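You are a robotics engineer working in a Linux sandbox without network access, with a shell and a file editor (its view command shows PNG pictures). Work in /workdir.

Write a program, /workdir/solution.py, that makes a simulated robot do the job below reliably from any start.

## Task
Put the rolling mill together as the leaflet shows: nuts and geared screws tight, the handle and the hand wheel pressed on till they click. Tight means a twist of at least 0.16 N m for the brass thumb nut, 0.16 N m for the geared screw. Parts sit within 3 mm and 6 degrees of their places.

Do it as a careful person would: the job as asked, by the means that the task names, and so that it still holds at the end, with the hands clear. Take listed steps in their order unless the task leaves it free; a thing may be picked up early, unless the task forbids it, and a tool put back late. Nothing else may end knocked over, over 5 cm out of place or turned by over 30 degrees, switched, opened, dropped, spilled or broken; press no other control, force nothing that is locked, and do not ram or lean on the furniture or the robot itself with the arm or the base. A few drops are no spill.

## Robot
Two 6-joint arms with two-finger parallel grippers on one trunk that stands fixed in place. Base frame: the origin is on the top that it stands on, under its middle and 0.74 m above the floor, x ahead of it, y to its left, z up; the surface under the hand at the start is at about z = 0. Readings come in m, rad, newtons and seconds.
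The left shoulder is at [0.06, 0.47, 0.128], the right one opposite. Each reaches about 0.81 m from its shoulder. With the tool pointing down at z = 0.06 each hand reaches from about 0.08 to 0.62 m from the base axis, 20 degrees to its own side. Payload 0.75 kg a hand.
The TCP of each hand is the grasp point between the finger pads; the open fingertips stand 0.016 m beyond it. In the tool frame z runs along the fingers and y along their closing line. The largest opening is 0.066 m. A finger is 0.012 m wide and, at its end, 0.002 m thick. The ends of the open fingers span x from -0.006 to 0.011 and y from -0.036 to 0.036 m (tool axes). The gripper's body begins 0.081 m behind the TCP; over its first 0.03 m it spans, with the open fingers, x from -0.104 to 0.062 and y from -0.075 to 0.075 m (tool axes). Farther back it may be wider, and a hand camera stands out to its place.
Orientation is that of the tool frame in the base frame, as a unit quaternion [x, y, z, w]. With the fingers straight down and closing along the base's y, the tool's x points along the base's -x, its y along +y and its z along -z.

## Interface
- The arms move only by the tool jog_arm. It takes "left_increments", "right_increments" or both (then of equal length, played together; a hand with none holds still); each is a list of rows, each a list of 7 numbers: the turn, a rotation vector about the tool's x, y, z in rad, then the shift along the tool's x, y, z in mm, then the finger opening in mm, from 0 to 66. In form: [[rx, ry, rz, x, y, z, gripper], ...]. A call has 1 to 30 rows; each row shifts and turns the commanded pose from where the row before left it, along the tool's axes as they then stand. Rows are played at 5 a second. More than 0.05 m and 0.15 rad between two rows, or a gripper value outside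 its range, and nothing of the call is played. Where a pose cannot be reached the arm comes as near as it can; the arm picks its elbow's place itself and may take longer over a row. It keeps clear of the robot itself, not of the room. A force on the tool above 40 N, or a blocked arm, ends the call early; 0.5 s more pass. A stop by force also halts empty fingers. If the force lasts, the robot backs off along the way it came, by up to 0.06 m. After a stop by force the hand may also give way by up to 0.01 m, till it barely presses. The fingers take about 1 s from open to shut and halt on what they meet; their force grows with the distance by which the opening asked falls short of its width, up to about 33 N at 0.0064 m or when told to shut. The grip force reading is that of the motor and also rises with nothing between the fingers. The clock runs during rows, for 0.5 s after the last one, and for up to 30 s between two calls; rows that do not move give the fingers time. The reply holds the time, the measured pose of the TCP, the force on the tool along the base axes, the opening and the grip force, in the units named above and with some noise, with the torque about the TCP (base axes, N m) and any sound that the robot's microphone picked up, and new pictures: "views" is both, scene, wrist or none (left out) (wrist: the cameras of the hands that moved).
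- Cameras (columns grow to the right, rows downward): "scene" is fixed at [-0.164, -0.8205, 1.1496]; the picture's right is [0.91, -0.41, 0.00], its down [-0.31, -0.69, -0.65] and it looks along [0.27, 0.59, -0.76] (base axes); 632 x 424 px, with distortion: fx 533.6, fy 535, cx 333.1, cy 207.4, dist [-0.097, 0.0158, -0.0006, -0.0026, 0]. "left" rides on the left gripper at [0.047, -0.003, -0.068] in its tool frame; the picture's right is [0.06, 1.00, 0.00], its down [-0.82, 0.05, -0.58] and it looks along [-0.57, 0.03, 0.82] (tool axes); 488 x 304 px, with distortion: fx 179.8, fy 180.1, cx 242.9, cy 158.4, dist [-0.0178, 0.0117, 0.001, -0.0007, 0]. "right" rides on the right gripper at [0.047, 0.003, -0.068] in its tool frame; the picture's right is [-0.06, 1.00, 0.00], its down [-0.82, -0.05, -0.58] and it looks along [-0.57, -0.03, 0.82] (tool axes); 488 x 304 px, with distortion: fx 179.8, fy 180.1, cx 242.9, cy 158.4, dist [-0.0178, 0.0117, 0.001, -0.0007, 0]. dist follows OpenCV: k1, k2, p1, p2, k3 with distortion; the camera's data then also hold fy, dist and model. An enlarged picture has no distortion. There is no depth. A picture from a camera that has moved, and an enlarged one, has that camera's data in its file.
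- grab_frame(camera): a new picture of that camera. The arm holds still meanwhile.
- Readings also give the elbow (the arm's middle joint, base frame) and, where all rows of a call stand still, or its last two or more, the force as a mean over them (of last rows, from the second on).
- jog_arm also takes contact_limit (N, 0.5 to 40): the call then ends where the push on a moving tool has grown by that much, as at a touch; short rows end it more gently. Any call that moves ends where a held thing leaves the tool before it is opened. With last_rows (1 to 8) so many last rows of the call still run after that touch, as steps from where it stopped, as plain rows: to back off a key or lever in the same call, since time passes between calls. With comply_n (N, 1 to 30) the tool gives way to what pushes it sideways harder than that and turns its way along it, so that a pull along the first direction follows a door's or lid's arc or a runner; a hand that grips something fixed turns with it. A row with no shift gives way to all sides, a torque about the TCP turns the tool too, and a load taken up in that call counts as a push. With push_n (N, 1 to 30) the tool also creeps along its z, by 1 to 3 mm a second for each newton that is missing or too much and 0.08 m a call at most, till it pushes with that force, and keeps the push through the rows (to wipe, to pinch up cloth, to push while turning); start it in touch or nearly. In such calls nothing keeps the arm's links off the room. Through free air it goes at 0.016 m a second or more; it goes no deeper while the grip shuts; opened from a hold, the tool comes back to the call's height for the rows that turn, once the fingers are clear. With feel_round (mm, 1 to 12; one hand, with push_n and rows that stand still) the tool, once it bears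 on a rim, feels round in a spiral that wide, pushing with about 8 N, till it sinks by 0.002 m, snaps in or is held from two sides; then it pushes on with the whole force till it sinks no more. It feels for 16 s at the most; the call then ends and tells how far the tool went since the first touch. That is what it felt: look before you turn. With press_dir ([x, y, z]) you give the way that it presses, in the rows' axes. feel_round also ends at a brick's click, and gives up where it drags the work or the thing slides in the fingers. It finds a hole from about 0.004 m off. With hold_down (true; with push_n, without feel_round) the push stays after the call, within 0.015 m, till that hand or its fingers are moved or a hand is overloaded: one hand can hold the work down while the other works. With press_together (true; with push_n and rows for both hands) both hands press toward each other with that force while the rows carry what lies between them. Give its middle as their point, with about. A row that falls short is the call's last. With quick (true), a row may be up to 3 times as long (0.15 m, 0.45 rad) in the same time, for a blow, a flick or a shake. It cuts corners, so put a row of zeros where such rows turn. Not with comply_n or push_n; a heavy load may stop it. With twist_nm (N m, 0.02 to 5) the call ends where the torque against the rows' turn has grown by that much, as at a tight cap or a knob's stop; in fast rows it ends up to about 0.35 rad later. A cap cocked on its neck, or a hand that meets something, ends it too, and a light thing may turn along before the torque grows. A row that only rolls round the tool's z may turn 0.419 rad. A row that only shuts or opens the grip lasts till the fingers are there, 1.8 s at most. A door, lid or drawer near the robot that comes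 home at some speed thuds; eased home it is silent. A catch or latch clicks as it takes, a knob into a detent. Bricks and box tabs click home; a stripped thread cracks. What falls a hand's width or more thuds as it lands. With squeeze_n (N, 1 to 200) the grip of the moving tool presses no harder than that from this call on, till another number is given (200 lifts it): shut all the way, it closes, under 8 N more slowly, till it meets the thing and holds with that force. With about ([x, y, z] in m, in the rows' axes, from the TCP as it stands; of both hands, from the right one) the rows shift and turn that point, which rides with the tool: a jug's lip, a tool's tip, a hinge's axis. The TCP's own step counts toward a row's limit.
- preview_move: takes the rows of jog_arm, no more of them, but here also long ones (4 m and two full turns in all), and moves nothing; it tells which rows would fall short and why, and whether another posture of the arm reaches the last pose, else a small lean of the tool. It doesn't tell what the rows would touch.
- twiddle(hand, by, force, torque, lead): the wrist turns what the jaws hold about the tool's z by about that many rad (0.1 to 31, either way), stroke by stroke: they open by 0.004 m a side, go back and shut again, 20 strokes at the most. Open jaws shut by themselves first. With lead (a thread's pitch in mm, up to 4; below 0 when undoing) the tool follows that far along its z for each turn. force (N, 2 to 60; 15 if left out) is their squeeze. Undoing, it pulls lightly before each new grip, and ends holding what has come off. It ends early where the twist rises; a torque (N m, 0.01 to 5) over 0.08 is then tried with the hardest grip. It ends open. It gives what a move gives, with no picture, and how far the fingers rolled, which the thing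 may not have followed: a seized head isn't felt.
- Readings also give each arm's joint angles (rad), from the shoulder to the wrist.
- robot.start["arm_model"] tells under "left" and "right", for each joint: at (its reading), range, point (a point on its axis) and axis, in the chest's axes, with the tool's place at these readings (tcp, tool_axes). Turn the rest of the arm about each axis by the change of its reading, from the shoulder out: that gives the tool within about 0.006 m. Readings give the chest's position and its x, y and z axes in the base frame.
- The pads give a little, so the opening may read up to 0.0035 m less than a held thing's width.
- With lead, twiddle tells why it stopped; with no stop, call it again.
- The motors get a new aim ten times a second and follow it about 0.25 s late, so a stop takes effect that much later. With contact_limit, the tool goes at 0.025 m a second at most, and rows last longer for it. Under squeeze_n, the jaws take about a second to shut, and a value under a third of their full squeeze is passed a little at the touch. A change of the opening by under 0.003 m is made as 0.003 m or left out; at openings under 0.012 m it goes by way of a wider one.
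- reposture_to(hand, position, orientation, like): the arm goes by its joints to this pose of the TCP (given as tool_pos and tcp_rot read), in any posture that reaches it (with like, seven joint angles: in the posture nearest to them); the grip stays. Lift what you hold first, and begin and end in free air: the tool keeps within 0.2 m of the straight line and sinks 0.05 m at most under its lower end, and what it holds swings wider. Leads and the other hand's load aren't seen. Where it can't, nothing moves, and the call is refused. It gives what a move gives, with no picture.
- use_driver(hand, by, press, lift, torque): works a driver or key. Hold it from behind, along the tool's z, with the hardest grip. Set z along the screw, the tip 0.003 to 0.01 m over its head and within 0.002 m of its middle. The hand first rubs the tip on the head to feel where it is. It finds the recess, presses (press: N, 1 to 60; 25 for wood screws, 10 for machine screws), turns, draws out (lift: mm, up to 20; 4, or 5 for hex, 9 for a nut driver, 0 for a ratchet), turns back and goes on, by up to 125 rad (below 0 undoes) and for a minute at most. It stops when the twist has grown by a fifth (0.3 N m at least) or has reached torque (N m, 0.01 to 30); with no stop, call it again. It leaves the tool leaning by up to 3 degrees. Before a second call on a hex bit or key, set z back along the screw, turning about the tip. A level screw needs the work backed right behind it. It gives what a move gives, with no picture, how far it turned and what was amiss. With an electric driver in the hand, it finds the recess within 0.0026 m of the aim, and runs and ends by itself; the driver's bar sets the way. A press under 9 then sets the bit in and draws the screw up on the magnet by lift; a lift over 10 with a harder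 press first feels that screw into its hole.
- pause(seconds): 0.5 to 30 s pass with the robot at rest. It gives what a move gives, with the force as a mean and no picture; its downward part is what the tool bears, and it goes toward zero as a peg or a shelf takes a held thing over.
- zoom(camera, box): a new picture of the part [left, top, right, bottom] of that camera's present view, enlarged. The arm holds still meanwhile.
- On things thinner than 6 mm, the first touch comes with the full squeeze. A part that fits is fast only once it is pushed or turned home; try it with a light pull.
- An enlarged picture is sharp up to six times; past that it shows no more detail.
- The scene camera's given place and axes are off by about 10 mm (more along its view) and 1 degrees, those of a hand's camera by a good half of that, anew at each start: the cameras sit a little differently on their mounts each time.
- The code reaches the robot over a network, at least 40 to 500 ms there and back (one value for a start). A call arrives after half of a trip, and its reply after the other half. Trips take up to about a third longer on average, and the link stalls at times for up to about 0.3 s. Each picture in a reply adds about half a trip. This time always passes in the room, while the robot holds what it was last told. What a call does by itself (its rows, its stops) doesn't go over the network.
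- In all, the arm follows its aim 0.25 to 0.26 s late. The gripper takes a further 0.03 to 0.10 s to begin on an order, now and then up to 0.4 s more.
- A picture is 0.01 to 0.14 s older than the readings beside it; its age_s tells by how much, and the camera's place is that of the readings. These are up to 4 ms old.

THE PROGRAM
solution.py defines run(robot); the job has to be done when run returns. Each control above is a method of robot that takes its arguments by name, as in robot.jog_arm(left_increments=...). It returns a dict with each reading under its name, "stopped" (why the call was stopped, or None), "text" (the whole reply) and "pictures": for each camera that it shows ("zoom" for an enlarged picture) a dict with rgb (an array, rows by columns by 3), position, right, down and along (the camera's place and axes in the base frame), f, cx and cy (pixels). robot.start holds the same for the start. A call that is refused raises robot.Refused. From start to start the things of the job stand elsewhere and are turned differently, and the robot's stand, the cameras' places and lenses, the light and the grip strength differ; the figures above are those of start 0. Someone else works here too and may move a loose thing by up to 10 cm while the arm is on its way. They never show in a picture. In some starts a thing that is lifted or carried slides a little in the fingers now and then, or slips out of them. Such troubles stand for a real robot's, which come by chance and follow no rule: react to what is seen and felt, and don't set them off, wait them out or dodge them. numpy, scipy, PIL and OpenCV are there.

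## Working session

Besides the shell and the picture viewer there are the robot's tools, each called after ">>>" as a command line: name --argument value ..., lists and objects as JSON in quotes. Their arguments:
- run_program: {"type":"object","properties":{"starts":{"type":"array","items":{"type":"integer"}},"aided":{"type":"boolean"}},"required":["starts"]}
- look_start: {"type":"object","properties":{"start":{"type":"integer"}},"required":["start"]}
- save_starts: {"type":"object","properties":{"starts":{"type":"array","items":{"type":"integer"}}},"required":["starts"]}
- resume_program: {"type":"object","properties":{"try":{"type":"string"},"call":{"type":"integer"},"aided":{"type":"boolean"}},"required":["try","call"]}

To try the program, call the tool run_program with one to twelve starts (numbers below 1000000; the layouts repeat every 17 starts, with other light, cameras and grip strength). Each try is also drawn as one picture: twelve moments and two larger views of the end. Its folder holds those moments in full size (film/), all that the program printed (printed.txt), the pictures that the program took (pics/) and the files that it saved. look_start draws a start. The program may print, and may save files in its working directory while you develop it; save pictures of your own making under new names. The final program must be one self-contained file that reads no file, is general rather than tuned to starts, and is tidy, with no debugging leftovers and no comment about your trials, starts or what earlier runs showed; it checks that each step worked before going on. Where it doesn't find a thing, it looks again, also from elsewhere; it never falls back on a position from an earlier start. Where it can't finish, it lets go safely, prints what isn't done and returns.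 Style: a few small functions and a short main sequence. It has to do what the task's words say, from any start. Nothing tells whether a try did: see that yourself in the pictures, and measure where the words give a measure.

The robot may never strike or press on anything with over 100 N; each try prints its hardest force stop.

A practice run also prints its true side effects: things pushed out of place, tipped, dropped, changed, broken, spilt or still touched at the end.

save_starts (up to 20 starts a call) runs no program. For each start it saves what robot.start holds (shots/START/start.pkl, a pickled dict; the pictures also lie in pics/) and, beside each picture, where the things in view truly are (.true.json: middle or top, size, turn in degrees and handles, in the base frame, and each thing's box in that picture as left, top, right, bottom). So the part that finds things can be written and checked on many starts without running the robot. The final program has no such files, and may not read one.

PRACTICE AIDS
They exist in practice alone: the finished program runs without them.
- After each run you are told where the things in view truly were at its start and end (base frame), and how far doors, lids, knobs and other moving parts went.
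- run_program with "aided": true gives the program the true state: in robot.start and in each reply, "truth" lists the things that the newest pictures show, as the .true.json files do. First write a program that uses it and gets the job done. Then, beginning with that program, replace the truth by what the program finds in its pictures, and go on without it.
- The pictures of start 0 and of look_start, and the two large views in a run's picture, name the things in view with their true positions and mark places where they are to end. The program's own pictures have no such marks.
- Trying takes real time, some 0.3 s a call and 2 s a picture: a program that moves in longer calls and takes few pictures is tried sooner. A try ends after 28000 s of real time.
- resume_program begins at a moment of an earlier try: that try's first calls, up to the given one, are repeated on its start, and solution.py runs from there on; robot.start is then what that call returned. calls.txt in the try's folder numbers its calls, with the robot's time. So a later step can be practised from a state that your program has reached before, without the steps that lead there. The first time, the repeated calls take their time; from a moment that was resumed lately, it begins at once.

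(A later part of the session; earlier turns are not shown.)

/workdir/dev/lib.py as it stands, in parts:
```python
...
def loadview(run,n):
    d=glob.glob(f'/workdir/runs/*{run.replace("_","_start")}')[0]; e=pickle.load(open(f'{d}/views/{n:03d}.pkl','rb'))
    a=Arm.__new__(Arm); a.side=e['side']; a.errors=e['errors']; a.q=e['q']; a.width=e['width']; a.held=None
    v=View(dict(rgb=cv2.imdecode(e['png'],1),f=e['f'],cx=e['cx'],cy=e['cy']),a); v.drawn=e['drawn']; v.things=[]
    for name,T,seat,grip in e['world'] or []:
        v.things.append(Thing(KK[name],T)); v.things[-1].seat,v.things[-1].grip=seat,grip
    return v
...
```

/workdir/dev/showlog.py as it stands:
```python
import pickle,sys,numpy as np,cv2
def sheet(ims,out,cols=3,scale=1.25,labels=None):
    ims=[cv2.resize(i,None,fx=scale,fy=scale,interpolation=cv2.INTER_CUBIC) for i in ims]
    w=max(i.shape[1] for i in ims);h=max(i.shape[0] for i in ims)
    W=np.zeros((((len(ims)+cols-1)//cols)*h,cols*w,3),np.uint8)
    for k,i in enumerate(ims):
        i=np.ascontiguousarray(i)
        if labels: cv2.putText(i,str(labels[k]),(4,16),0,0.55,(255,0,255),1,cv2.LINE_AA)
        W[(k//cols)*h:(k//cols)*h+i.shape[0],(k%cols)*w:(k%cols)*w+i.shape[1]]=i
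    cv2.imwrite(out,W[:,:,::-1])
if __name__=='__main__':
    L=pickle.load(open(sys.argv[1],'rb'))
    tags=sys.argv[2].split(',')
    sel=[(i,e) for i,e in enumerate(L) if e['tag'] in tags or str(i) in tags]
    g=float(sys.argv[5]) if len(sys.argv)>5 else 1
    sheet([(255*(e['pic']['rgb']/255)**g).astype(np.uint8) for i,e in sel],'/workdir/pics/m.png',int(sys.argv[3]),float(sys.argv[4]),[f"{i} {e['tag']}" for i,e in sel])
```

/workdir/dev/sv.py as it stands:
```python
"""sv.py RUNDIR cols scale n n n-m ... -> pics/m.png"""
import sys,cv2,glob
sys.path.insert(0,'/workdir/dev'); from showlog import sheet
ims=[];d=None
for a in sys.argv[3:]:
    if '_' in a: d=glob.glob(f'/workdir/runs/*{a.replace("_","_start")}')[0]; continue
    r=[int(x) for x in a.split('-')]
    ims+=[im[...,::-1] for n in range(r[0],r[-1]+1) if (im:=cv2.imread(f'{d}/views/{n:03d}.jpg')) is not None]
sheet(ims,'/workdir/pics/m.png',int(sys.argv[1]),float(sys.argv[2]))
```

>>> run_program --starts '[0,4,7,9]'

```text
start 0: the program ran to its end; ended at 407 s after 194 calls; force stops 0; side effects: none; picture: runs/018_start0/film.png
truly, at the start (base frame, m): mill frame middle [0.279, 0.048, 0.073], turned -95.0 degrees; short bronze bearing middle [0.15, 0.169, 0.011], turned 75.0 degrees; tall bronze bearing middle [0.424, -0.039, 0.018], turned -80.0 degrees; black pressure block middle [0.142, 0.228, 0.009], turned -108.0 degrees; short bronze bearing middle [0.188, 0.521, 0.011], turned 25.0 degrees; tall bronze bearing middle [0.406, 0.106, 0.018], turned 41.0 degrees; black pressure block middle [0.522, 0.302, 0.009], turned 99.0 degrees; plain roller middle [0.383, 0.304, 0.032], turned -180.0 degrees; grooved roller middle [0.445, 0.317, 0.032], turned -180.0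 degrees; gear guard middle [0.276, 0.413, 0.058], turned -90.0 degrees; feed table middle [0.374, -0.431, 0.033], turned -95.0 degrees; red bridge middle [0.432, -0.157, 0.03], turned -90.0 degrees; mill washer middle [0.281, -0.197, 0.018], turned -90.0 degrees; mill washer middle [0.239, -0.197, 0.018], turned -90.0 degrees; brass gear middle [0.142, -0.237, 0.015], turned 160.0 degrees; brass thumb nut middle [0.276, -0.239, 0.016], turned -83.0 degrees
truly, at the end (base frame, m): mill frame middle [0.279, 0.048, 0.073], turned -95.0 degrees; short bronze bearing middle [0.15, 0.169, 0.011], turned 75.0 degrees; tall bronze bearing middle [0.424, -0.039, 0.018], turned -80.0 degrees; black pressure block middle [0.142, 0.228, 0.009], turned -108.0 degrees; short bronze bearing middle [0.188, 0.521, 0.011], turned 25.0 degrees; tall bronze bearing middle [0.406, 0.106, 0.018], turned 41.0 degrees; black pressure block middle [0.522, 0.302, 0.009], turned 99.0 degrees; plain roller middle [0.383, 0.304, 0.032], turned -180.0 degrees; grooved roller middle [0.444, 0.317, 0.032], turned -180.0 degrees; gear guard middle [0.286, 0.123, 0.063], turned -95.0 degrees; feed table middle [0.237, 0.052, 0.047], turned 85.0 degrees; red bridge middle [0.279, 0.048, 0.139], turned -95.0 degrees; mill washer middle [0.301, -0.001, 0.129], turned 22.0 degrees; mill washer middle [0.257, 0.098, 0.129], turned -14.0 degrees; brass gear middle [0.142, -0.237, 0.015], turned 160.0 degrees; brass thumb nut middle [0.276, -0.239, 0.016], turned -83.0 degrees

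start 4: the program ran to its end; ended at 347 s after 165 calls; force stops 0; side effects: none; picture: runs/018_start4/film.png
truly, at the start (base frame, m): mill frame middle [0.318, -0.011, 0.073], turned -87.0 degrees; short bronze bearing middle [0.189, 0.006, 0.011], turned 175.0 degrees; tall bronze bearing middle [0.523, 0.285, 0.018], turned -22.0 degrees; black pressure block middle [0.461, 0.074, 0.009], turned -126.0 degrees; short bronze bearing middle [0.438, -0.02, 0.011], turned -103.0 degrees; tall bronze bearing middle [0.106, 0.028, 0.018], turned 87.0 degrees; black pressure block middle [0.202, 0.48, 0.009], turned 161.0 degrees; plain roller middle [0.383, 0.254, 0.032], turned -180.0 degrees; grooved roller middle [0.445, 0.267, 0.032], turned -180.0 degrees; gear guard middle [0.276, 0.363, 0.058], turned -90.0 degrees; feed table middle [0.577, -0.306, 0.033], turned 28.0 degrees; red bridge middle [0.429, -0.225, 0.03], turned -90.0 degrees; brass gear middle [0.119, -0.233, 0.015], turned 7.0 degrees; brass thumb nut middle [0.426, -0.099, 0.007], turned 145.0 degrees; geared screw middle [0.246, -0.458, 0.026], turned 105.0 degrees; brass thumb nut middle [0.406, -0.499, 0.007], turned -135.0 degrees
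truly, at the end (base frame, m): mill frame middle [0.326, 0.002, 0.073], turned -83.0 degrees; short bronze bearing middle [0.32, 0.05, 0.045], turned 97.0 degrees; tall bronze bearing middle [0.332, -0.046, 0.074], turned 97.0 degrees; black pressure block middle [0.461, 0.074, 0.009], turned -126.0 degrees; short bronze bearing middle [0.332, -0.046, 0.045], turned -83.0 degrees; tall bronze bearing middle [0.321, 0.05, 0.074], turned 97.0 degrees; black pressure block middle [0.202, 0.48, 0.009], turned 161.0 degrees; plain roller middle [0.327, -0.003, 0.057], turned -173.0 degrees; grooved roller middle [0.445, 0.266, 0.032], turned -180.0 degrees; gear guard middle [0.276, 0.363, 0.058], turned -90.0 degrees; feed table middle [0.577, -0.306, 0.033], turned 28.0 degrees; red bridge middle [0.429, -0.225, 0.03], turned -90.0 degrees; brass gear middle [0.119, -0.233, 0.015], turned 7.0 degrees; brass thumb nut middle [0.426, -0.099, 0.007], turned 145.0 degrees; geared screw middle [0.246, -0.458, 0.026], turned 105.0 degrees; brass thumb nut middle [0.406, -0.499, 0.007], turned -135.0 degrees

start 7: the program ran to its end; ended at 222 s after 115 calls; force stops 0; side effects: none; picture: runs/018_start7/film.png
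truly, at the start (base frame, m): mill frame middle [0.304, 0.04, 0.073], turned -90.0 degrees; short bronze bearing middle [0.519, 0.322, 0.011], turned 150.0 degrees; tall bronze bearing middle [0.168, -0.023, 0.018], turned 37.0 degrees; black pressure block middle [0.221, 0.317, 0.018], turned -5.0 degrees; short bronze bearing middle [0.109, 0.132, 0.011], turned -130.0 degrees; tall bronze bearing middle [0.452, 0.104, 0.018], turned 3.0 degrees; black pressure block middle [0.283, 0.532, 0.009], turned -10.0 degrees; plain roller middle [0.381, 0.29, 0.032], turned 180.0 degrees; grooved roller middle [0.443, 0.303, 0.032], turned 180.0 degrees; gear guard middle [0.274, 0.4, 0.058], turned -90.0 degrees; feed table middle [0.412, -0.44, 0.033], turned -172.0 degrees; red bridge middle [0.429, -0.175, 0.03], turned -90.0 degrees; mill washer middle [0.278, -0.215, 0.018], turned -90.0 degrees; mill washer middle [0.236, -0.215, 0.018], turned -90.0 degrees; brass gear middle [0.253, -0.403, 0.015], turned 86.0 degrees; brass thumb nut middle [0.093, -0.225, 0.007], turned -140.0 degrees
truly, at the end (base frame, m): mill frame middle [0.304, 0.04, 0.073], turned -90.0 degrees; short bronze bearing middle [0.519, 0.322, 0.011], turned 150.0 degrees; tall bronze bearing middle [0.168, -0.023, 0.018], turned 37.0 degrees; black pressure block middle [0.221, 0.317, 0.018], turned -5.0 degrees; short bronze bearing middle [0.109, 0.132, 0.011], turned -130.0 degrees; tall bronze bearing middle [0.452, 0.104, 0.018], turned 3.0 degrees; black pressure block middle [0.283, 0.532, 0.009], turned -10.0 degrees; plain roller middle [0.381, 0.29, 0.032], turned 180.0 degrees; grooved roller middle [0.443, 0.303, 0.032], turned 180.0 degrees; gear guard middle [0.274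, 0.4, 0.058], turned -90.0 degrees; feed table middle [0.262, 0.04, 0.047], turned 90.0 degrees; red bridge middle [0.304, 0.04, 0.139], turned -90.0 degrees; mill washer middle [0.278, -0.215, 0.018], turned -90.0 degrees; mill washer middle [0.236, -0.215, 0.018], turned -90.0 degrees; brass gear middle [0.253, -0.403, 0.015], turned 86.0 degrees; brass thumb nut middle [0.093, -0.225, 0.007], turned -140.0 degrees

start 9: the program ran to its end; ended at 283 s after 144 calls; force stops 0; side effects: none; picture: runs/018_start9/film.png
truly, at the start (base frame, m): mill frame middle [0.311, 0.046, 0.073], turned -90.0 degrees; short bronze bearing middle [0.193, -0.018, 0.011], turned 145.0 degrees; tall bronze bearing middle [0.425, 0.429, 0.027], turned 73.0 degrees; black pressure block middle [0.412, 0.075, 0.009], turned 130.0 degrees; short bronze bearing middle [0.205, 0.125, 0.011], turned 173.0 degrees; tall bronze bearing middle [0.422, 0.0, 0.018], turned 84.0 degrees; black pressure block middle [0.277, 0.529, 0.009], turned -3.0 degrees; plain roller middle [0.383, 0.304, 0.032], turned -180.0 degrees; grooved roller middle [0.445, 0.317, 0.032], turned -180.0 degrees; gear guard middle [0.276, 0.413, 0.058], turned -90.0 degrees; feed table middle [0.575, -0.252, 0.033], turned -31.0 degrees; red bridge middle [0.429, -0.175, 0.03], turned -90.0 degrees; mill washer middle [0.278, -0.215, 0.018], turned -90.0 degrees; mill washer middle [0.236, -0.215, 0.018], turned -90.0 degrees; brass gear middle [0.521, -0.325, 0.015], turned 177.0 degrees; brass thumb nut middle [0.412, -0.054, 0.007], turned -43.0 degrees
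truly, at the end (base frame, m): mill frame middle [0.311, 0.047, 0.073], turned -90.0 degrees; short bronze bearing middle [0.193, -0.018, 0.011], turned 145.0 degrees; tall bronze bearing middle [0.425, 0.429, 0.027], turned 73.0 degrees; black pressure block middle [0.412, 0.075, 0.009], turned 130.0 degrees; short bronze bearing middle [0.205, 0.125, 0.011], turned 173.0 degrees; tall bronze bearing middle [0.422, 0.0, 0.018], turned 84.0 degrees; black pressure block middle [0.277, 0.529, 0.009], turned -3.0 degrees; plain roller middle [0.383, 0.304, 0.032], turned -180.0 degrees; grooved roller middle [0.445, 0.317, 0.032], turned -180.0 degrees; gear guard middle [0.311, 0.121, 0.063], turned -91.0 degrees; feed table middle [0.575, -0.252, 0.033], turned -31.0 degrees; red bridge middle [0.312, 0.047, 0.139], turned -90.0 degrees; mill washer middle [0.278, -0.215, 0.018], turned -90.0 degrees; brass gear middle [0.312, 0.047, 0.165], turned -129.0 degrees; brass thumb nut middle [0.412, -0.054, 0.007], turned -43.0 degrees; geared screw middle [0.301, -0.161, 0.035], turned 7.0 degrees
```

```bash
cd /workdir; cat > dev/o.sh <<'E'
#!/bin/bash
# o.sh run_start 'from pattern' [lines] [width]
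sed -n "/$2/,\$p" /workdir/runs/*${1/_/_start}/out.txt | sed -E 's/np.float64//g; s/ +/ /g; s/\[ /[/g' | cut -c1-${4:-260} | head -${3:-60}
E
chmod +x dev/o.sh; dev/o.sh 018_0 'PLAN feed' 200 | grep -vE "identify|at part|gripped|in hand|near|trim|checkp|cpu"
```

```text
[0 0s v0] PLAN feed table [372. -427. 33.] right 0.9 w 53.6 tilt 8 8 drop 0.0 direct
[14 32s v5] look (True, True) mill 0.74 [-0.3 0.2 0.4 0.1 0.1 0.1] load 0.75 [1. 0.5 0.2 0.4 -1.1 0. ] [-1.9 1.84 26.9 ]
[19 41s v5] down [-1.36 -0.18 2.89] entry 14 [0.8 1.8 0.5]
[20 43s v5] lower [-1.37 -0.85 -0.35] to 0.0 [2.3 6.5 6.8]
[25 48s v7] confirm True 0.79 [-0.56 0.05 -1.54] 1.0
[25 48s v7] PLAN gear guard [271. 414. 58.] left 0.3 w 44 tilt 0 0 drop 0.0 direct
[39 80s v12] look (True, True) mill 0.76 [0.5 0.3 0.2 0.2 -0. -0.1] load 0.6 [-0.2 -0.2 0. -0.1 0.1 -0.1] [-0.33 1.8 25.35]
[43 89s v12] down [-0.01 -0.5 2.38] entry 13 [1.1 -0.9 1.3]
[44 90s v12] lower [-0.28 -0.12 -0.13] to 0.0 [0.7 0.4 11.7]
[49 98s v14] confirm True 0.82 [-0.38 0.08 0.18] 0.2
[49 98s v14] PLAN bridge [430. -156. 29.] right 0.7 w 16.1 tilt 15 15 drop 0.0 direct
[62 125s v19] look (False, True) mill 0.0 [0. 0. 0. 0. 0. 0.] load 0.88 [-0. -0. -0. -0. 0. 0.] [-0.28 -1.08 38.81]
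[66 134s v19] down [0.79 0.48 22.15] entry 28 [3.4 8.8 -1.3]
[67 137s v19] lower [0.71 -0.2 4.92] to 0.0 [1.2 1.6 -0.9]
[68 138s v19] lower [0.3 -0.11 2.4 ] to 0.0 [0.3 0.3 -1.2]
[73 144s v21] confirm True 0.81 [0.03 0.16 -0.25] 0.2
[73 144s v21] PLAN washer [237. -196. 18.] right 3.2 w 18 tilt 23 23 drop 5.0 direct
[77 157s v23] MISHAP the washer is not where it was [230. -193. 48.]
[83 168s v25] search 0 [('washer', [237.0, -196.0, 18.0], (1.0), 0)]
[83 168s v25] PLAN washer [237. -196. 18.] right 3.3 w 18 tilt 23 23 drop 5.0 direct
[87 180s v27] MISHAP the washer is not where it was [227. -195. 48.]
[93 192s v29] search 0 [('washer', [237.0, -196.0, 18.0], (0.99), 0)]
[93 192s v29] PLAN washer [237. -196. 18.] right 3.3 w 18 tilt 23 23 drop 5.0 direct
[97 203s v31] MISHAP the washer is not where it was [230. -193. 48.]
[103 214s v33] search 0 [('washer', [237.0, -196.0, 18.0], (1.0), 0)]
[103 214s v33] PLAN washer [237. -196. 18.] right 3.3 w 18 tilt 23 23 drop 5.0 direct
[107 226s v35] MISHAP the washer is not where it was [231. -196. 48.]
[113 237s v37] search 0 [('washer', [237.0, -196.0, 18.0], (1.0), 0)]
[113 237s v37] PLAN washer [237. -196. 18.] right 3.3 w 18 tilt 23 23 drop 5.0 direct
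[117 249s v39] MISHAP the washer is not where it was [229. -196. 47.]
[123 260s v41] search 0 [('washer', [237.0, -196.0, 18.0], (1.0), 0)]
[123 260s v41] PLAN washer [237. -196. 18.] right 3.2 w 18 tilt 22 23 drop 5.0 direct
[127 271s v43] MISHAP the washer is not where it was [230. -196. 49.]
[133 282s v45] search 0 [('washer', [237.0, -196.0, 18.0], (1.0), 0)]
[133 282s v45] PLAN washer [237. -196. 18.] right 3.2 w 18 tilt 23 23 drop 5.0 direct
[137 292s v47] MISHAP the washer is not where it was [230. -197. 47.]
[143 303s v49] search 0 [('washer', [237.0, -196.0, 18.0], (1.0), 0)]
[143 303s v49] PLAN washer [237. -196. 18.] right 3.3 w 18 tilt 23 23 drop 5.0 direct
[158 335s v54] look (True, True) mill 0.74 [-0.4 0.3 0.6 0.1 0.1 0.2] load 0.86 [-0.1 0.4 0.2 -0. 0.3 0. ] [0.37 0.82 28.72]
[162 344s v54] down [-1.26 -0.06 15.76] entry 18 [2. 4.8 7.1]
[163 348s v54] > jog_arm the right tool went since the first touch: [0.0013, -0.0001, -0.0102] stopped in row 2 (right hand): it sank and bears again, or is held from two sides; the commanded pose is now the measured one
[163 348s v54] felt [-1.6 1.13 5.87] [-0.4 -3.3 0.4]
[168 353s v56] confirm True 0.73 [0.59 -0.07 -0.4 ] 0.6
[168 353s v56] PLAN washer [279. -196. 18.] right 1.6 w 18 tilt 0 0 drop 3.0 direct
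[183 387s v61] look (True, True) mill 0.76 [0.4 0.3 -0. 0.2 -0. 0.1] load 0.81 [-0.1 0.4 0.7 -0.2 -0.3 0. ] [-0.15 -0.04 24.79]
[187 394s v61] down [0.61 -0.35 14.09] entry 18 [0.1 1.3 1.5]
[188 396s v61] lower [-2.12 -1.04 5.82] to 3.0 [0.1 2.4 3.4]
[189 398s v61] lower [-2.14 -1.28 2.83] to 3.0 [1.4 5.3 1.2]
[194 406s v63] confirm False 0.0 [0. 0. 0.] 0.0
[194 406s v63] FAILED 12
```

```bash
cd /workdir; dev/o.sh 018_7 'PLAN bridge' 200 | grep -vE "identify|at part|gripped|in hand|near|trim|checkp|cpu"; echo; dev/o.sh 018_9 'PLAN bridge' 200 | grep -vE "identify|at part|gripped|in hand|near|trim|checkp|cpu"; echo;  dev/o.sh 018_4 'PLAN hand' 200 | grep -vE "identify|trim|checkp|cpu"
```

```text
[51 101s v15] PLAN bridge [429. -175. 30.] right 0.8 w 16.1 tilt 15 15 drop 0.0 direct
[65 125s v20] look (False, True) mill 0.0 [0. 0. 0. 0. 0. 0.] load 0.94 [-0.1 0. -5.3 0.1 0.1 0.4] [0.2 -0.31 33.45]
[69 131s v20] down [1.06 -0.69 21.78] entry 28 [3.5 6.5 -1.6]
[70 133s v20] lower [0.13 -0.36 1.48] to 0.0 [3.5 6.9 -1.4]
[75 138s v22] confirm True 0.87 [-0.13 -0.33 0.75] 0.3
[75 138s v22] PLAN geared screw [344. -223. 38.] right 1.3 w 46.6 tilt 22 22 drop 14.0 direct
[89 162s v27] look (True, True) mill 0.88 [-0.1 -0.1 0.6 0.1 0.1 0.1] load 0.73 [0. -0.3 -0.1 -0.3 -0.1 0. ] [-0.33 0.14 24.63]
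[93 169s v27] down [-1.54 0.62 21.11] [0.4 1.3 0.5]
[94 186s v27] > jog_arm the right tool went since the first touch: [-0.0011, -0.0022, -0.0014]
[94 186s v27] felt [0.67 -0.31 19.66] [-2.6 -5.3 3.5]
[96 186s v29] look (True, True) mill 0.84 [0.1 -0.2 0.2 -0. -0. 0. ] load 0.71 [0. -2.2 1.7 -2.6 -0.1 -0. ] [-1.42 0.58 21.22]
[99 191s v30] where False 0.19 [-0. 0. 21.22] tilt 0.0
[104 201s v32] where False 0.21 [0. -0. 21.22] tilt 0.0
[107 206s v32] regrip [-0.6 0.3 2.8 0.1 0.2 0.1]
[108 210s v32] > twiddle heard: thud fingers rolled: 0.0 strokes: 0 stopped: the jaws are shut, and hold nothing
[108 210s v32] twiddled dz 0.47 w 0.0 [1.5 -3. 0.4] q5 -0.02 [0.07, 0.0, 0.0]
[109 210s v33] where False 0.19 [0. -0. 21.69] tilt 0.0
[115 221s v35] confirm False 0.21 [-0. 0. -0.] 0.0
[115 221s v35] FAILED 15

[24 42s v7] PLAN bridge [430. -176. 29.] right 1.1 w 16.1 tilt 15 15 drop 0.0 direct
[38 69s v12] look (False, True) mill 0.0 [0. 0. 0. 0. 0. 0.] load 0.94 [0. 0. 0. 0. 0. 0.] [0.59 0. 38.49]
[40 74s v12] down [0.28 -0.12 19.72] entry 28 [4.2 9.3 -1.4]
[41 76s v12] lower [0.36 -0.48 0.75] to 0.0 [3.8 8.3 -0.3]
[46 82s v14] confirm True 0.82 [-0.04 0.05 0.57] 0.2
[46 82s v14] PLAN brass gear [521. -327. 14.] right 0.7 w 17.2 tilt 15 15 drop 0.0 direct
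[61 107s v19] look (True, True) mill 0.79 [0.3 -0.3 0.5 0. -0. -0.1] load 0.73 [0.1 0.1 0.1 0.1 -0.3 0. ] [-1.79 -0.8 19.95]
[65 115s v19] down [0.21 1.94 13.67] entry 10 [3.2 6.5 7.2]
[66 119s v19] > jog_arm the right tool went since the first touch: [-0.002, 0.0005, -0.0091] stopped in row 2 (right hand): it sank and bears again, or is held from two sides; the commanded pose is now the measured one
[66 119s v19] felt [-0.22 0.14 4.71] [-0.9 -0.4 1.4]
[67 121s v19] lower [-0.26 0.11 4.99] to 0.0 [-4.3 -6.9 -2.8]
[68 122s v19] lower [-0.27 0.23 4.8 ] to 0.0 [-5.3 -8.7 3.7]
[73 127s v21] look (True, True) mill 0.78 [-0.5 -0.1 0.2 -0.2 -0.1 0.1] load 0.71 [0.2 2.1 0.4 6.8 -0.2 0. ] [2.45 -1.07 18.47]
[75 132s v21] down [0.1 -0.45 6.29] entry 10 [2.9 6.6 0.3]
[76 133s v21] lower [0.59 -0.54 5.09] to 0.0 [2.7 5.8 2.1]
[77 135s v21] lower [0.35 -0.48 4.87] to 0.0 [-2. -5.8 -1.7]
[81 138s v23] look (True, True) mill 0.78 [-0.3 0.2 -0.4 -0. 0.1 0.3] load 0.72 [-0.2 2.3 0.1 7.5 0.4 0. ] [2.56 -1.04 21.83]
[85 146s v23] down [-1.07 1.54 12.82] entry 10 [1.1 1.6 4.1]
[86 152s v23] > jog_arm the right tool went since the first touch: [-0.0022, -0.0015, -0.0082] stopped in row 2 (right hand): it sank and bears again, or is held from two sides; the commanded pose is now the measured one
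[86 152s v23] felt [1.42 -0.97 4.28] [-0.5 -0.7 5.5]
[87 153s v23] lower [0.83 -0.95 3.97] to 0.0 [-1.5 -1.2 3.3]
[88 155s v23] lower [0.74 -0.78 4.03] to 0.0 [-6.8 -12.9 1.4]
[92 158s v25] look (True, True) mill 0.81 [-0.1 -0.2 0.3 -0.1 0. -0.2] load 0.7 [0.1 1.9 0.1 6.4 -0.4 0. ] [1.35 -0.16 21.03]
[96 166s v25] down [0. -0.45 12.29] entry 10 [-0.6 1.1 10.4]
[97 172s v25] > jog_arm the right tool went since the first touch: [-0.0015, -0.0035, -0.0099] stopped in row 2 (right hand): it sank and bears again, or is held from two sides; the commanded pose is now the measured one
[97 172s v25] felt [3.6 -2.07 2.56] [0.5 1.6 2.5]
[98 174s v25] lower [1.89 -1.7 3.19] to 0.0 [-6.1 -11.9 0. ]
[99 175s v25] lower [2.04 -1.62 2.61] to 0.0 [-7.4 -14.9 9. ]
[104 181s v27] confirm True 0.8 [3.33 -2.11 4.32] 1.0
[104 181s v27] PLAN handle [377. -381. 8.] right 10.4 w 11.8 tilt 0 90 drop 9.0 direct
[117 210s v32] look (True, True) mill 0.51 [-0.3 0.3 0.2 0.2 -0. -0. ] load 0.89 [0.2 -0.4 0.1 0.3 0.1 -0.4] [0.76 0.91 21.15]
[121 218s v32] down [-0.59 0.54 10.87] [0.9 3.8 13.8]
[122 234s v32] > jog_arm the right tool went since the first touch: [-0.0001, -0.0004, 0.0006]
[122 234s v32] felt [0.21 0.48 10.71] [-1.1 -0.9 8.1]
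[124 234s v34] look (True, True) mill 0.53 [-0.3 -0.2 0.2 -0. 0.1 -0. ] load 0.86 [-0.4 0. 0.3 0.1 0.9 0. ] [-0.28 0.66 10.83]
[127 239s v35] where False 0.31 [0. -0. 10.83] tilt 0.0
[132 253s v37] where False 0.21 [-0. -0. 10.83] tilt 0.0
[135 261s v37] > jog_arm 
[135 261s v37] pushed 10 -29.3 [3.8 -4.8 8.8]
[136 263s v37] > jog_arm 
[136 263s v37] pushed 20 -0.1 [-1.2 0. 21.8]
[137 266s v37] > jog_arm 
[137 266s v37] pushed 30 0.1 [-1.7 3.7 32. ]
[144 282s v39] confirm False 0.34 [0. -0. 0.] 0.0
[144 282s v39] FAILED 18

[128 279s v35] PLAN hand wheel [255. -374. 37.] right 0.2 w 57 tilt 7 7 drop 0.0 direct
[136 300s v37] at part 0.6 [0.9 -0.6 0.4 0.2 0.2 -0.2] [-1.5 -0.4 -0.6]
[137 302s v37] gripped 54.8 of 57 force 33.1
[139 303s v38] in hand True 0.49 54.8 [0. 0.1 -0.1 0.1 -0.2 0. ]
[143 311s v40] look (True, True) mill 0.75 [-0.7 0.1 0.9 -0.1 0.1 -0.2] load 0.55 [0. -0.2 0.1 -0.1 -0. -0. ] [31.43 -1.28 -1.56]
[144 314s v40] near [20.89 -0.64 0.75] 0.17
[147 319s v40] down [17.8 1.58 0.57] [-5.5 -9. 2.9]
[148 323s v40] > jog_arm the right tool went since the first touch: [-0.0005, 0.0174, -0.0003] stopped in row 2 (right hand): it sank and bears again, or is held from two sides; the commanded pose is now the measured one
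[148 323s v40] felt [0.65 1.86 0.02] [-1.1 -0.3 -0.8]
[150 323s v42] look (True, True) mill 0.7 [-0.1 0.3 -0. 0. 0.2 0.3] load 0.51 [0.1 -0.8 0. -2.6 -0.7 -0. ] [0.56 1.14 1.08]
[151 327s v42] > jog_arm 
[151 327s v42] pushed 10 [0.08 1.17 0.66] [-7.5 -12.5 5.2]
[153 327s v44] look (True, True) mill 0.68 [0.2 -0.1 0.1 -0. 0. -0. ] load 0.51 [0.1 -0.5 0. -1.9 -0.1 -0. ] [-0.08 1.21 1.1 ]
[154 331s v44] > jog_arm heard: snap
[154 331s v44] pushed 20 [-1.67 0.8 0.53] [-14.8 -25.4 9.1]
[156 331s v46] look (True, True) mill 0.67 [-0.1 -0.1 0.2 -0. 0.1 0. ] load 0.48 [-0. 0.3 -0.1 -1.1 0.3 -0. ] [-1.72 0.9 0.12]
[157 334s v46] > jog_arm 
[157 334s v46] pushed 30 [-17.09 12.87 -0.75] [-13.3 -30.2 3.4]
[159 334s v48] look (False, True) mill 0.3 [0. 0. 0. 0. 0. 0.] load 0.57 [0.1 1.1 2.5 1.6 -0.6 0. ] [-14.6 12.88 -1.9 ]
[162 339s v49] where False 0.26 [-14.6 0. 0. ] tilt 0.0
[165 346s v51] confirm True 0.49 [0.17 1.54 -0.22] 4.4
```

```bash
cd /workdir; python3 dev/sv.py 4 0.48 018_0 18 19 22 23 50-54 62 63 12
```

```text
(no output)
```

View /workdir/pics/m.png

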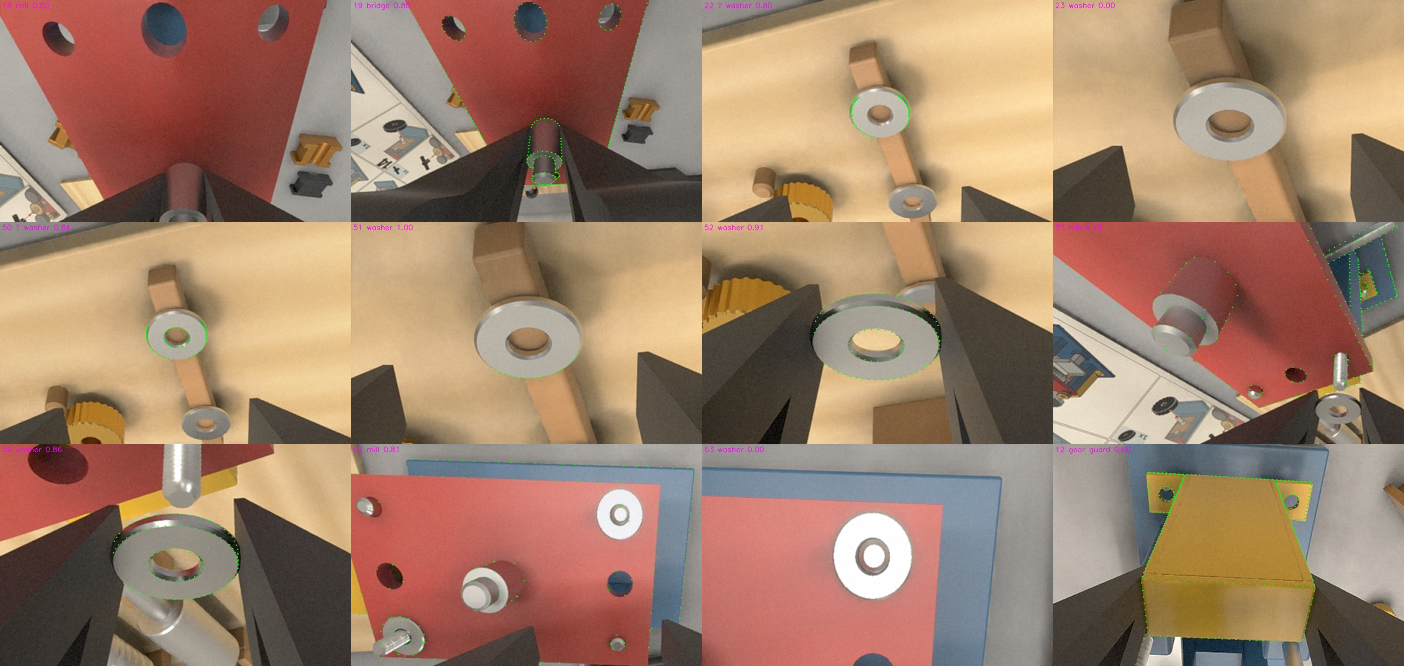

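```bash
cd /workdir; python3 dev/sv.py 4 0.48 018_7 23-30 018_9 15-19 21 23 27 28-35
```

```text
(no output)
```

View /workdir/pics/m.png

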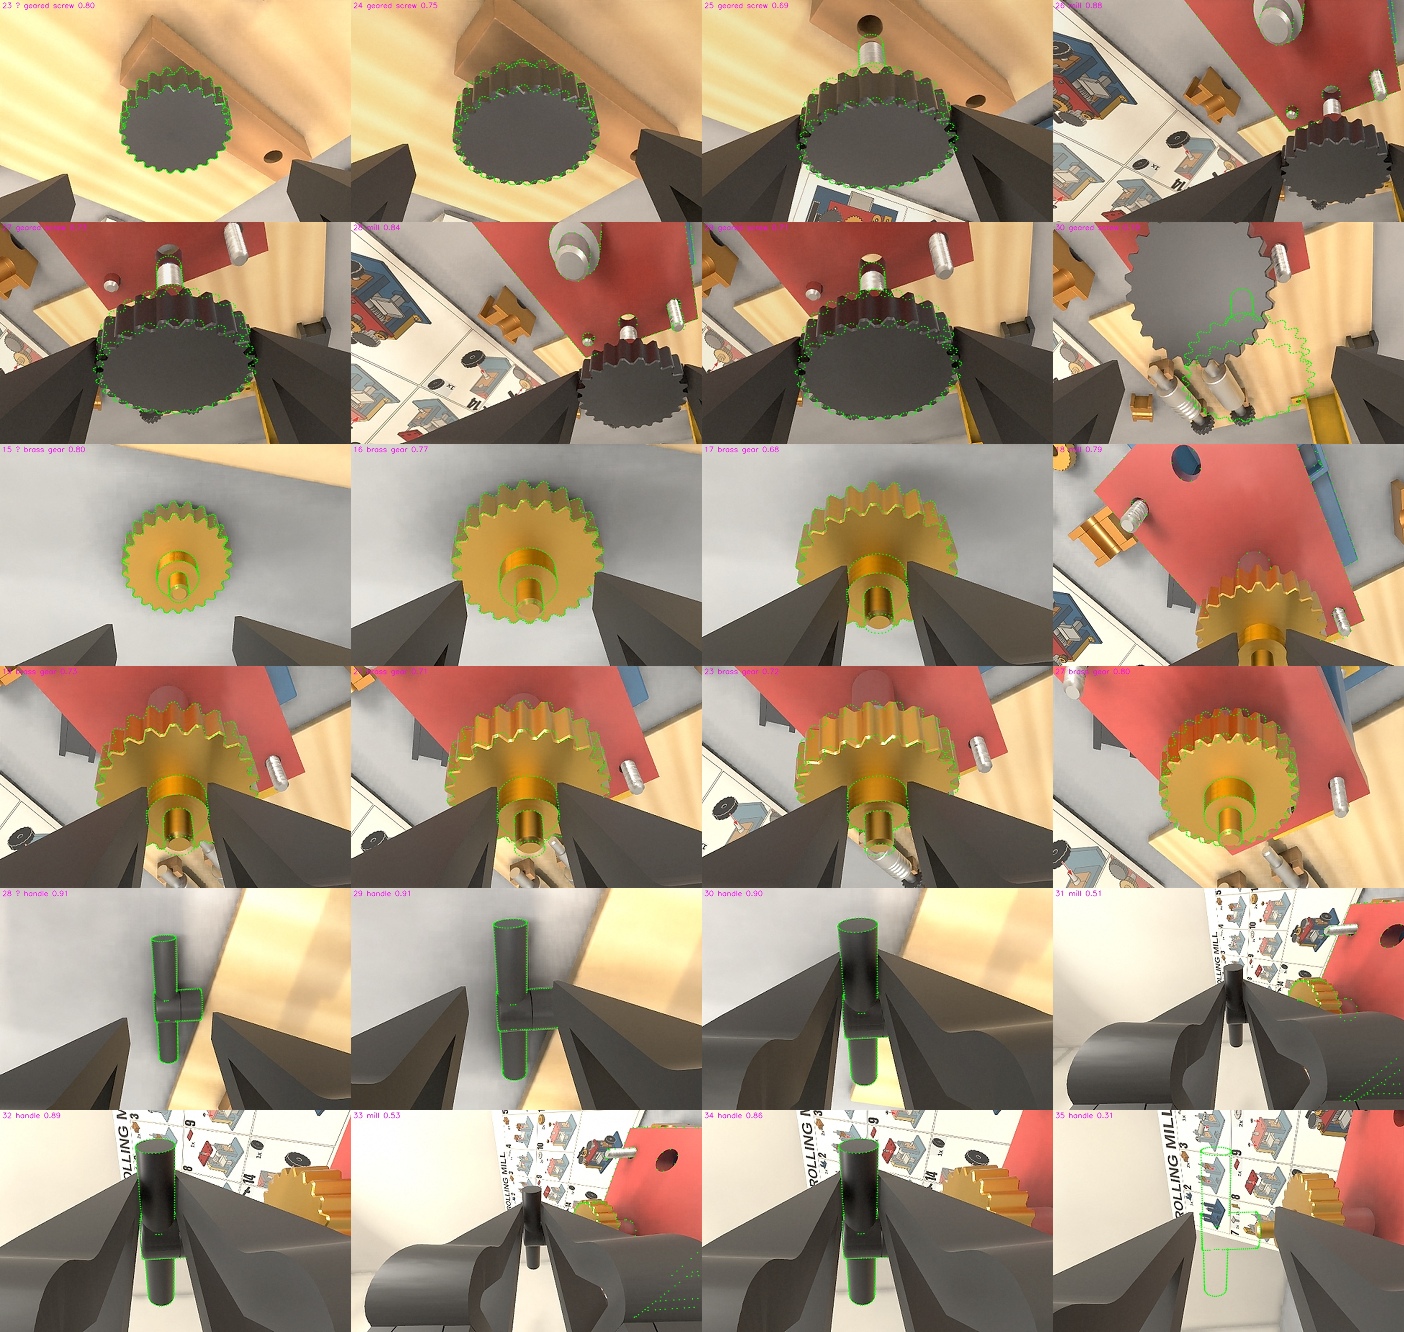

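```bash
cd /workdir/dev; cat meas2.py; cat devlib.py | tail -22; python3 - <<'E'
from lib import *
ims=[]
for r,n in (('018_9',16),('018_9',27),('018_7',24),('018_7',25)):
    v=loadview(r,n); im=(255*(v.rgb/255)**.6).astype(np.uint8)[:,70:420]; ims.append(im)
sheet(ims,'../pics/m.png',2,2)
E
```

```text
"""Parametric fit of a scene with calibrated cameras."""
from lib import *
from scipy.optimize import least_squares
import measure as M
A=np.array
def outline_fixed(s,eye,mask=None):
    P,T=[s.points],[s.tangents]; ok=[np.ones(len(s.points),bool)]
    for line,w,radius in s.barrels:
        out=eye-line[0]-w*((eye-line[0])@w); c0=radius/max(np.linalg.norm(out),1e-6); c=min(c0,.95)
        for side in (-1,1):
            P.append(line+radius*(c*unit(out)+side*np.sqrt(1-c*c)*np.cross(w,unit(out)))); T.append(np.tile(w,(len(line),1))); ok.append(np.full(len(line),c0<.9))
    return np.vstack(P),np.vstack(T),np.concatenate(ok)
def fit2(fn,d,fixed,views,seens,pitch=1.5,reaches=(8,5,3,2,2),name='m',k=1.2,cols=3,sig=3.0,loose=1.0,show=6):
    d=dict(d); keys=[a for a in d if a not in fixed]; d0=dict(d); S0=list(seens); nv=len(views)
    x=np.r_[[d[a] for a in keys],np.zeros(6*nv)]; sc=A([1,1,1,.003,.003,.003]); nk=len(keys)
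    for reach in reaches:
        sh,rec=M.build(fn,d,pitch); obs=[]
        seens=[S0[i]@nudge(x[nk+6*i:nk+6*i+6]*sc) for i in range(nv)]
        for v,S in zip(views,seens):
            eye=inv(S)[:3,3]; P,T,ok=outline_fixed(sh,eye)
            m=ok&v.shows(apply(S,P))&~sh.hides(P,eye)&(np.abs((unit(P-eye)*T).sum(1))<.985)
            if hasattr(v,'fingers'): m&=~v.fingers[0].hides(apply(inv(v.fingers[1])@S,P),inv(v.fingers[1])[:3,3])
            px,n=v.trace(P[m],T[m],S); pl,st=v.crossings(px,n,int(reach)+1)
            votes=st/(1+(pl/(reach*.6))**2)**2; pk=np.arange(len(px)),votes.argmax(1)
            obs.append((m,px+n*pl[pk][:,None],n,np.sqrt(st[pk]),eye))
        def pts(dd):
            s2=M.build(fn,dd,pitch,rec)[0]; return [outline_fixed(s2,o[4])[0][o[0]] for o in obs]
        P0=pts(d); dP=[[(a-b)/.01 for a,b in zip(pts({**d,kk:d[kk]+.01}),P0)] for kk in keys]; x0=x[:nk].copy()
        for it in range(6):
            H=np.zeros((len(x),len(x))); g=np.zeros(len(x)); allr=[]
            for i,(v,o) in enumerate(zip(views,obs)):
                D=A([q[i] for q in dP]); P=P0[i]+np.tensordot(x[:nk]-x0,D,1); S=S0[i]@nudge(x[nk+6*i:nk+6*i+6]*sc)
                c=apply(S,P); r=((v.project(c)-o[1])*o[2]).sum(1)
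                sl=np.c_[o[2],-(o[2]*c[:,:2]).sum(1)/c[:,2]]*v.f/c[:,2:]@S[:3,:3]
                J=np.zeros((len(r),len(x))); J[:,:nk]=(D*sl).sum(2).T; J[:,nk+6*i:nk+6*i+6]=np.c_[sl,np.cross(P,sl)]*sc
                w=o[3]**2/(1+(r/max(.6,reach*.25))**2)*.3; H+=J.T*w@J; g+=J.T*w@r; allr.append(r)
            pr=np.r_[np.full(nk,1/sig**2),np.full(6*nv,1/loose**2)]
            x=x-np.linalg.solve(H+np.diag(pr),g+pr*(x-np.r_[[d0[a] for a in keys],np.zeros(6*nv)]))
        d.update(zip(keys,x))
    seens=[S0[i]@nudge(x[nk+6*i:nk+6*i+6]*sc) for i in range(nv)]
    sd=np.sqrt(np.diag(np.linalg.inv(H+np.diag(pr))))
    print(name,' '.join(f'{a}={d[a]:.1f}'+('?' if sd[j]>.6 else '') for j,a in enumerate(keys)),'med',np.median(np.abs(np.concatenate(allr))).round(2))
    sh=M.build(fn,d,pitch*2)[0]
    sheet([draw(v,[(sh,S)],k) for v,S in list(zip(views,seens))[:show]],f'/workdir/pics/{name}.png',cols,1)
    return d,seens
def campose(p): 
    R=np.array([p['right'],p['down'],p['along']]).T
    return pose(np.array(p['position'])*1000,Rotation.from_matrix(R).as_matrix())
def draw(v,items,k=2,g=0.7,others=()):
    im=cv2.resize((255*(v.rgb/255)**g).astype(np.uint8),None,fx=k,fy=k,interpolation=cv2.INTER_CUBIC)
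    for j,(sh,seen) in enumerate(items):
        P,T=v.edges(sh,seen,[o for i,o in enumerate(items) if i!=j]+list(others),most=1500)
        if len(P)==0: continue
        for u in v.project(apply(seen,P)):
            cv2.circle(im,tuple(int(round(((a+.5)*k-.5)*16)) for a in u),int(16*0.9),(0,255,0),-1,cv2.LINE_AA,4)
    return im
def search(v,sh,seen,deg=8,roll=6,others=(),scales=(1,)):
    P,T=v.edges(sh,seen,others,most=200)
    if len(P)<10: return 0,seen
    mid=apply(seen,P.mean(0)); ext=np.ptp(v.project(apply(seen,P)),axis=0).max()
    scale=max(1,int(ext/60)); best=(0,seen)
    for s in scales:
      for r in np.arange(-roll,roll+.1,2):
        S=pose(mid*(s-1))@spin(unit(mid),r)@seen
        c=v.slide(P,T,S,v.f*np.radians(deg),scale)
        if c[0]>best[0]: best=c
    return best
```

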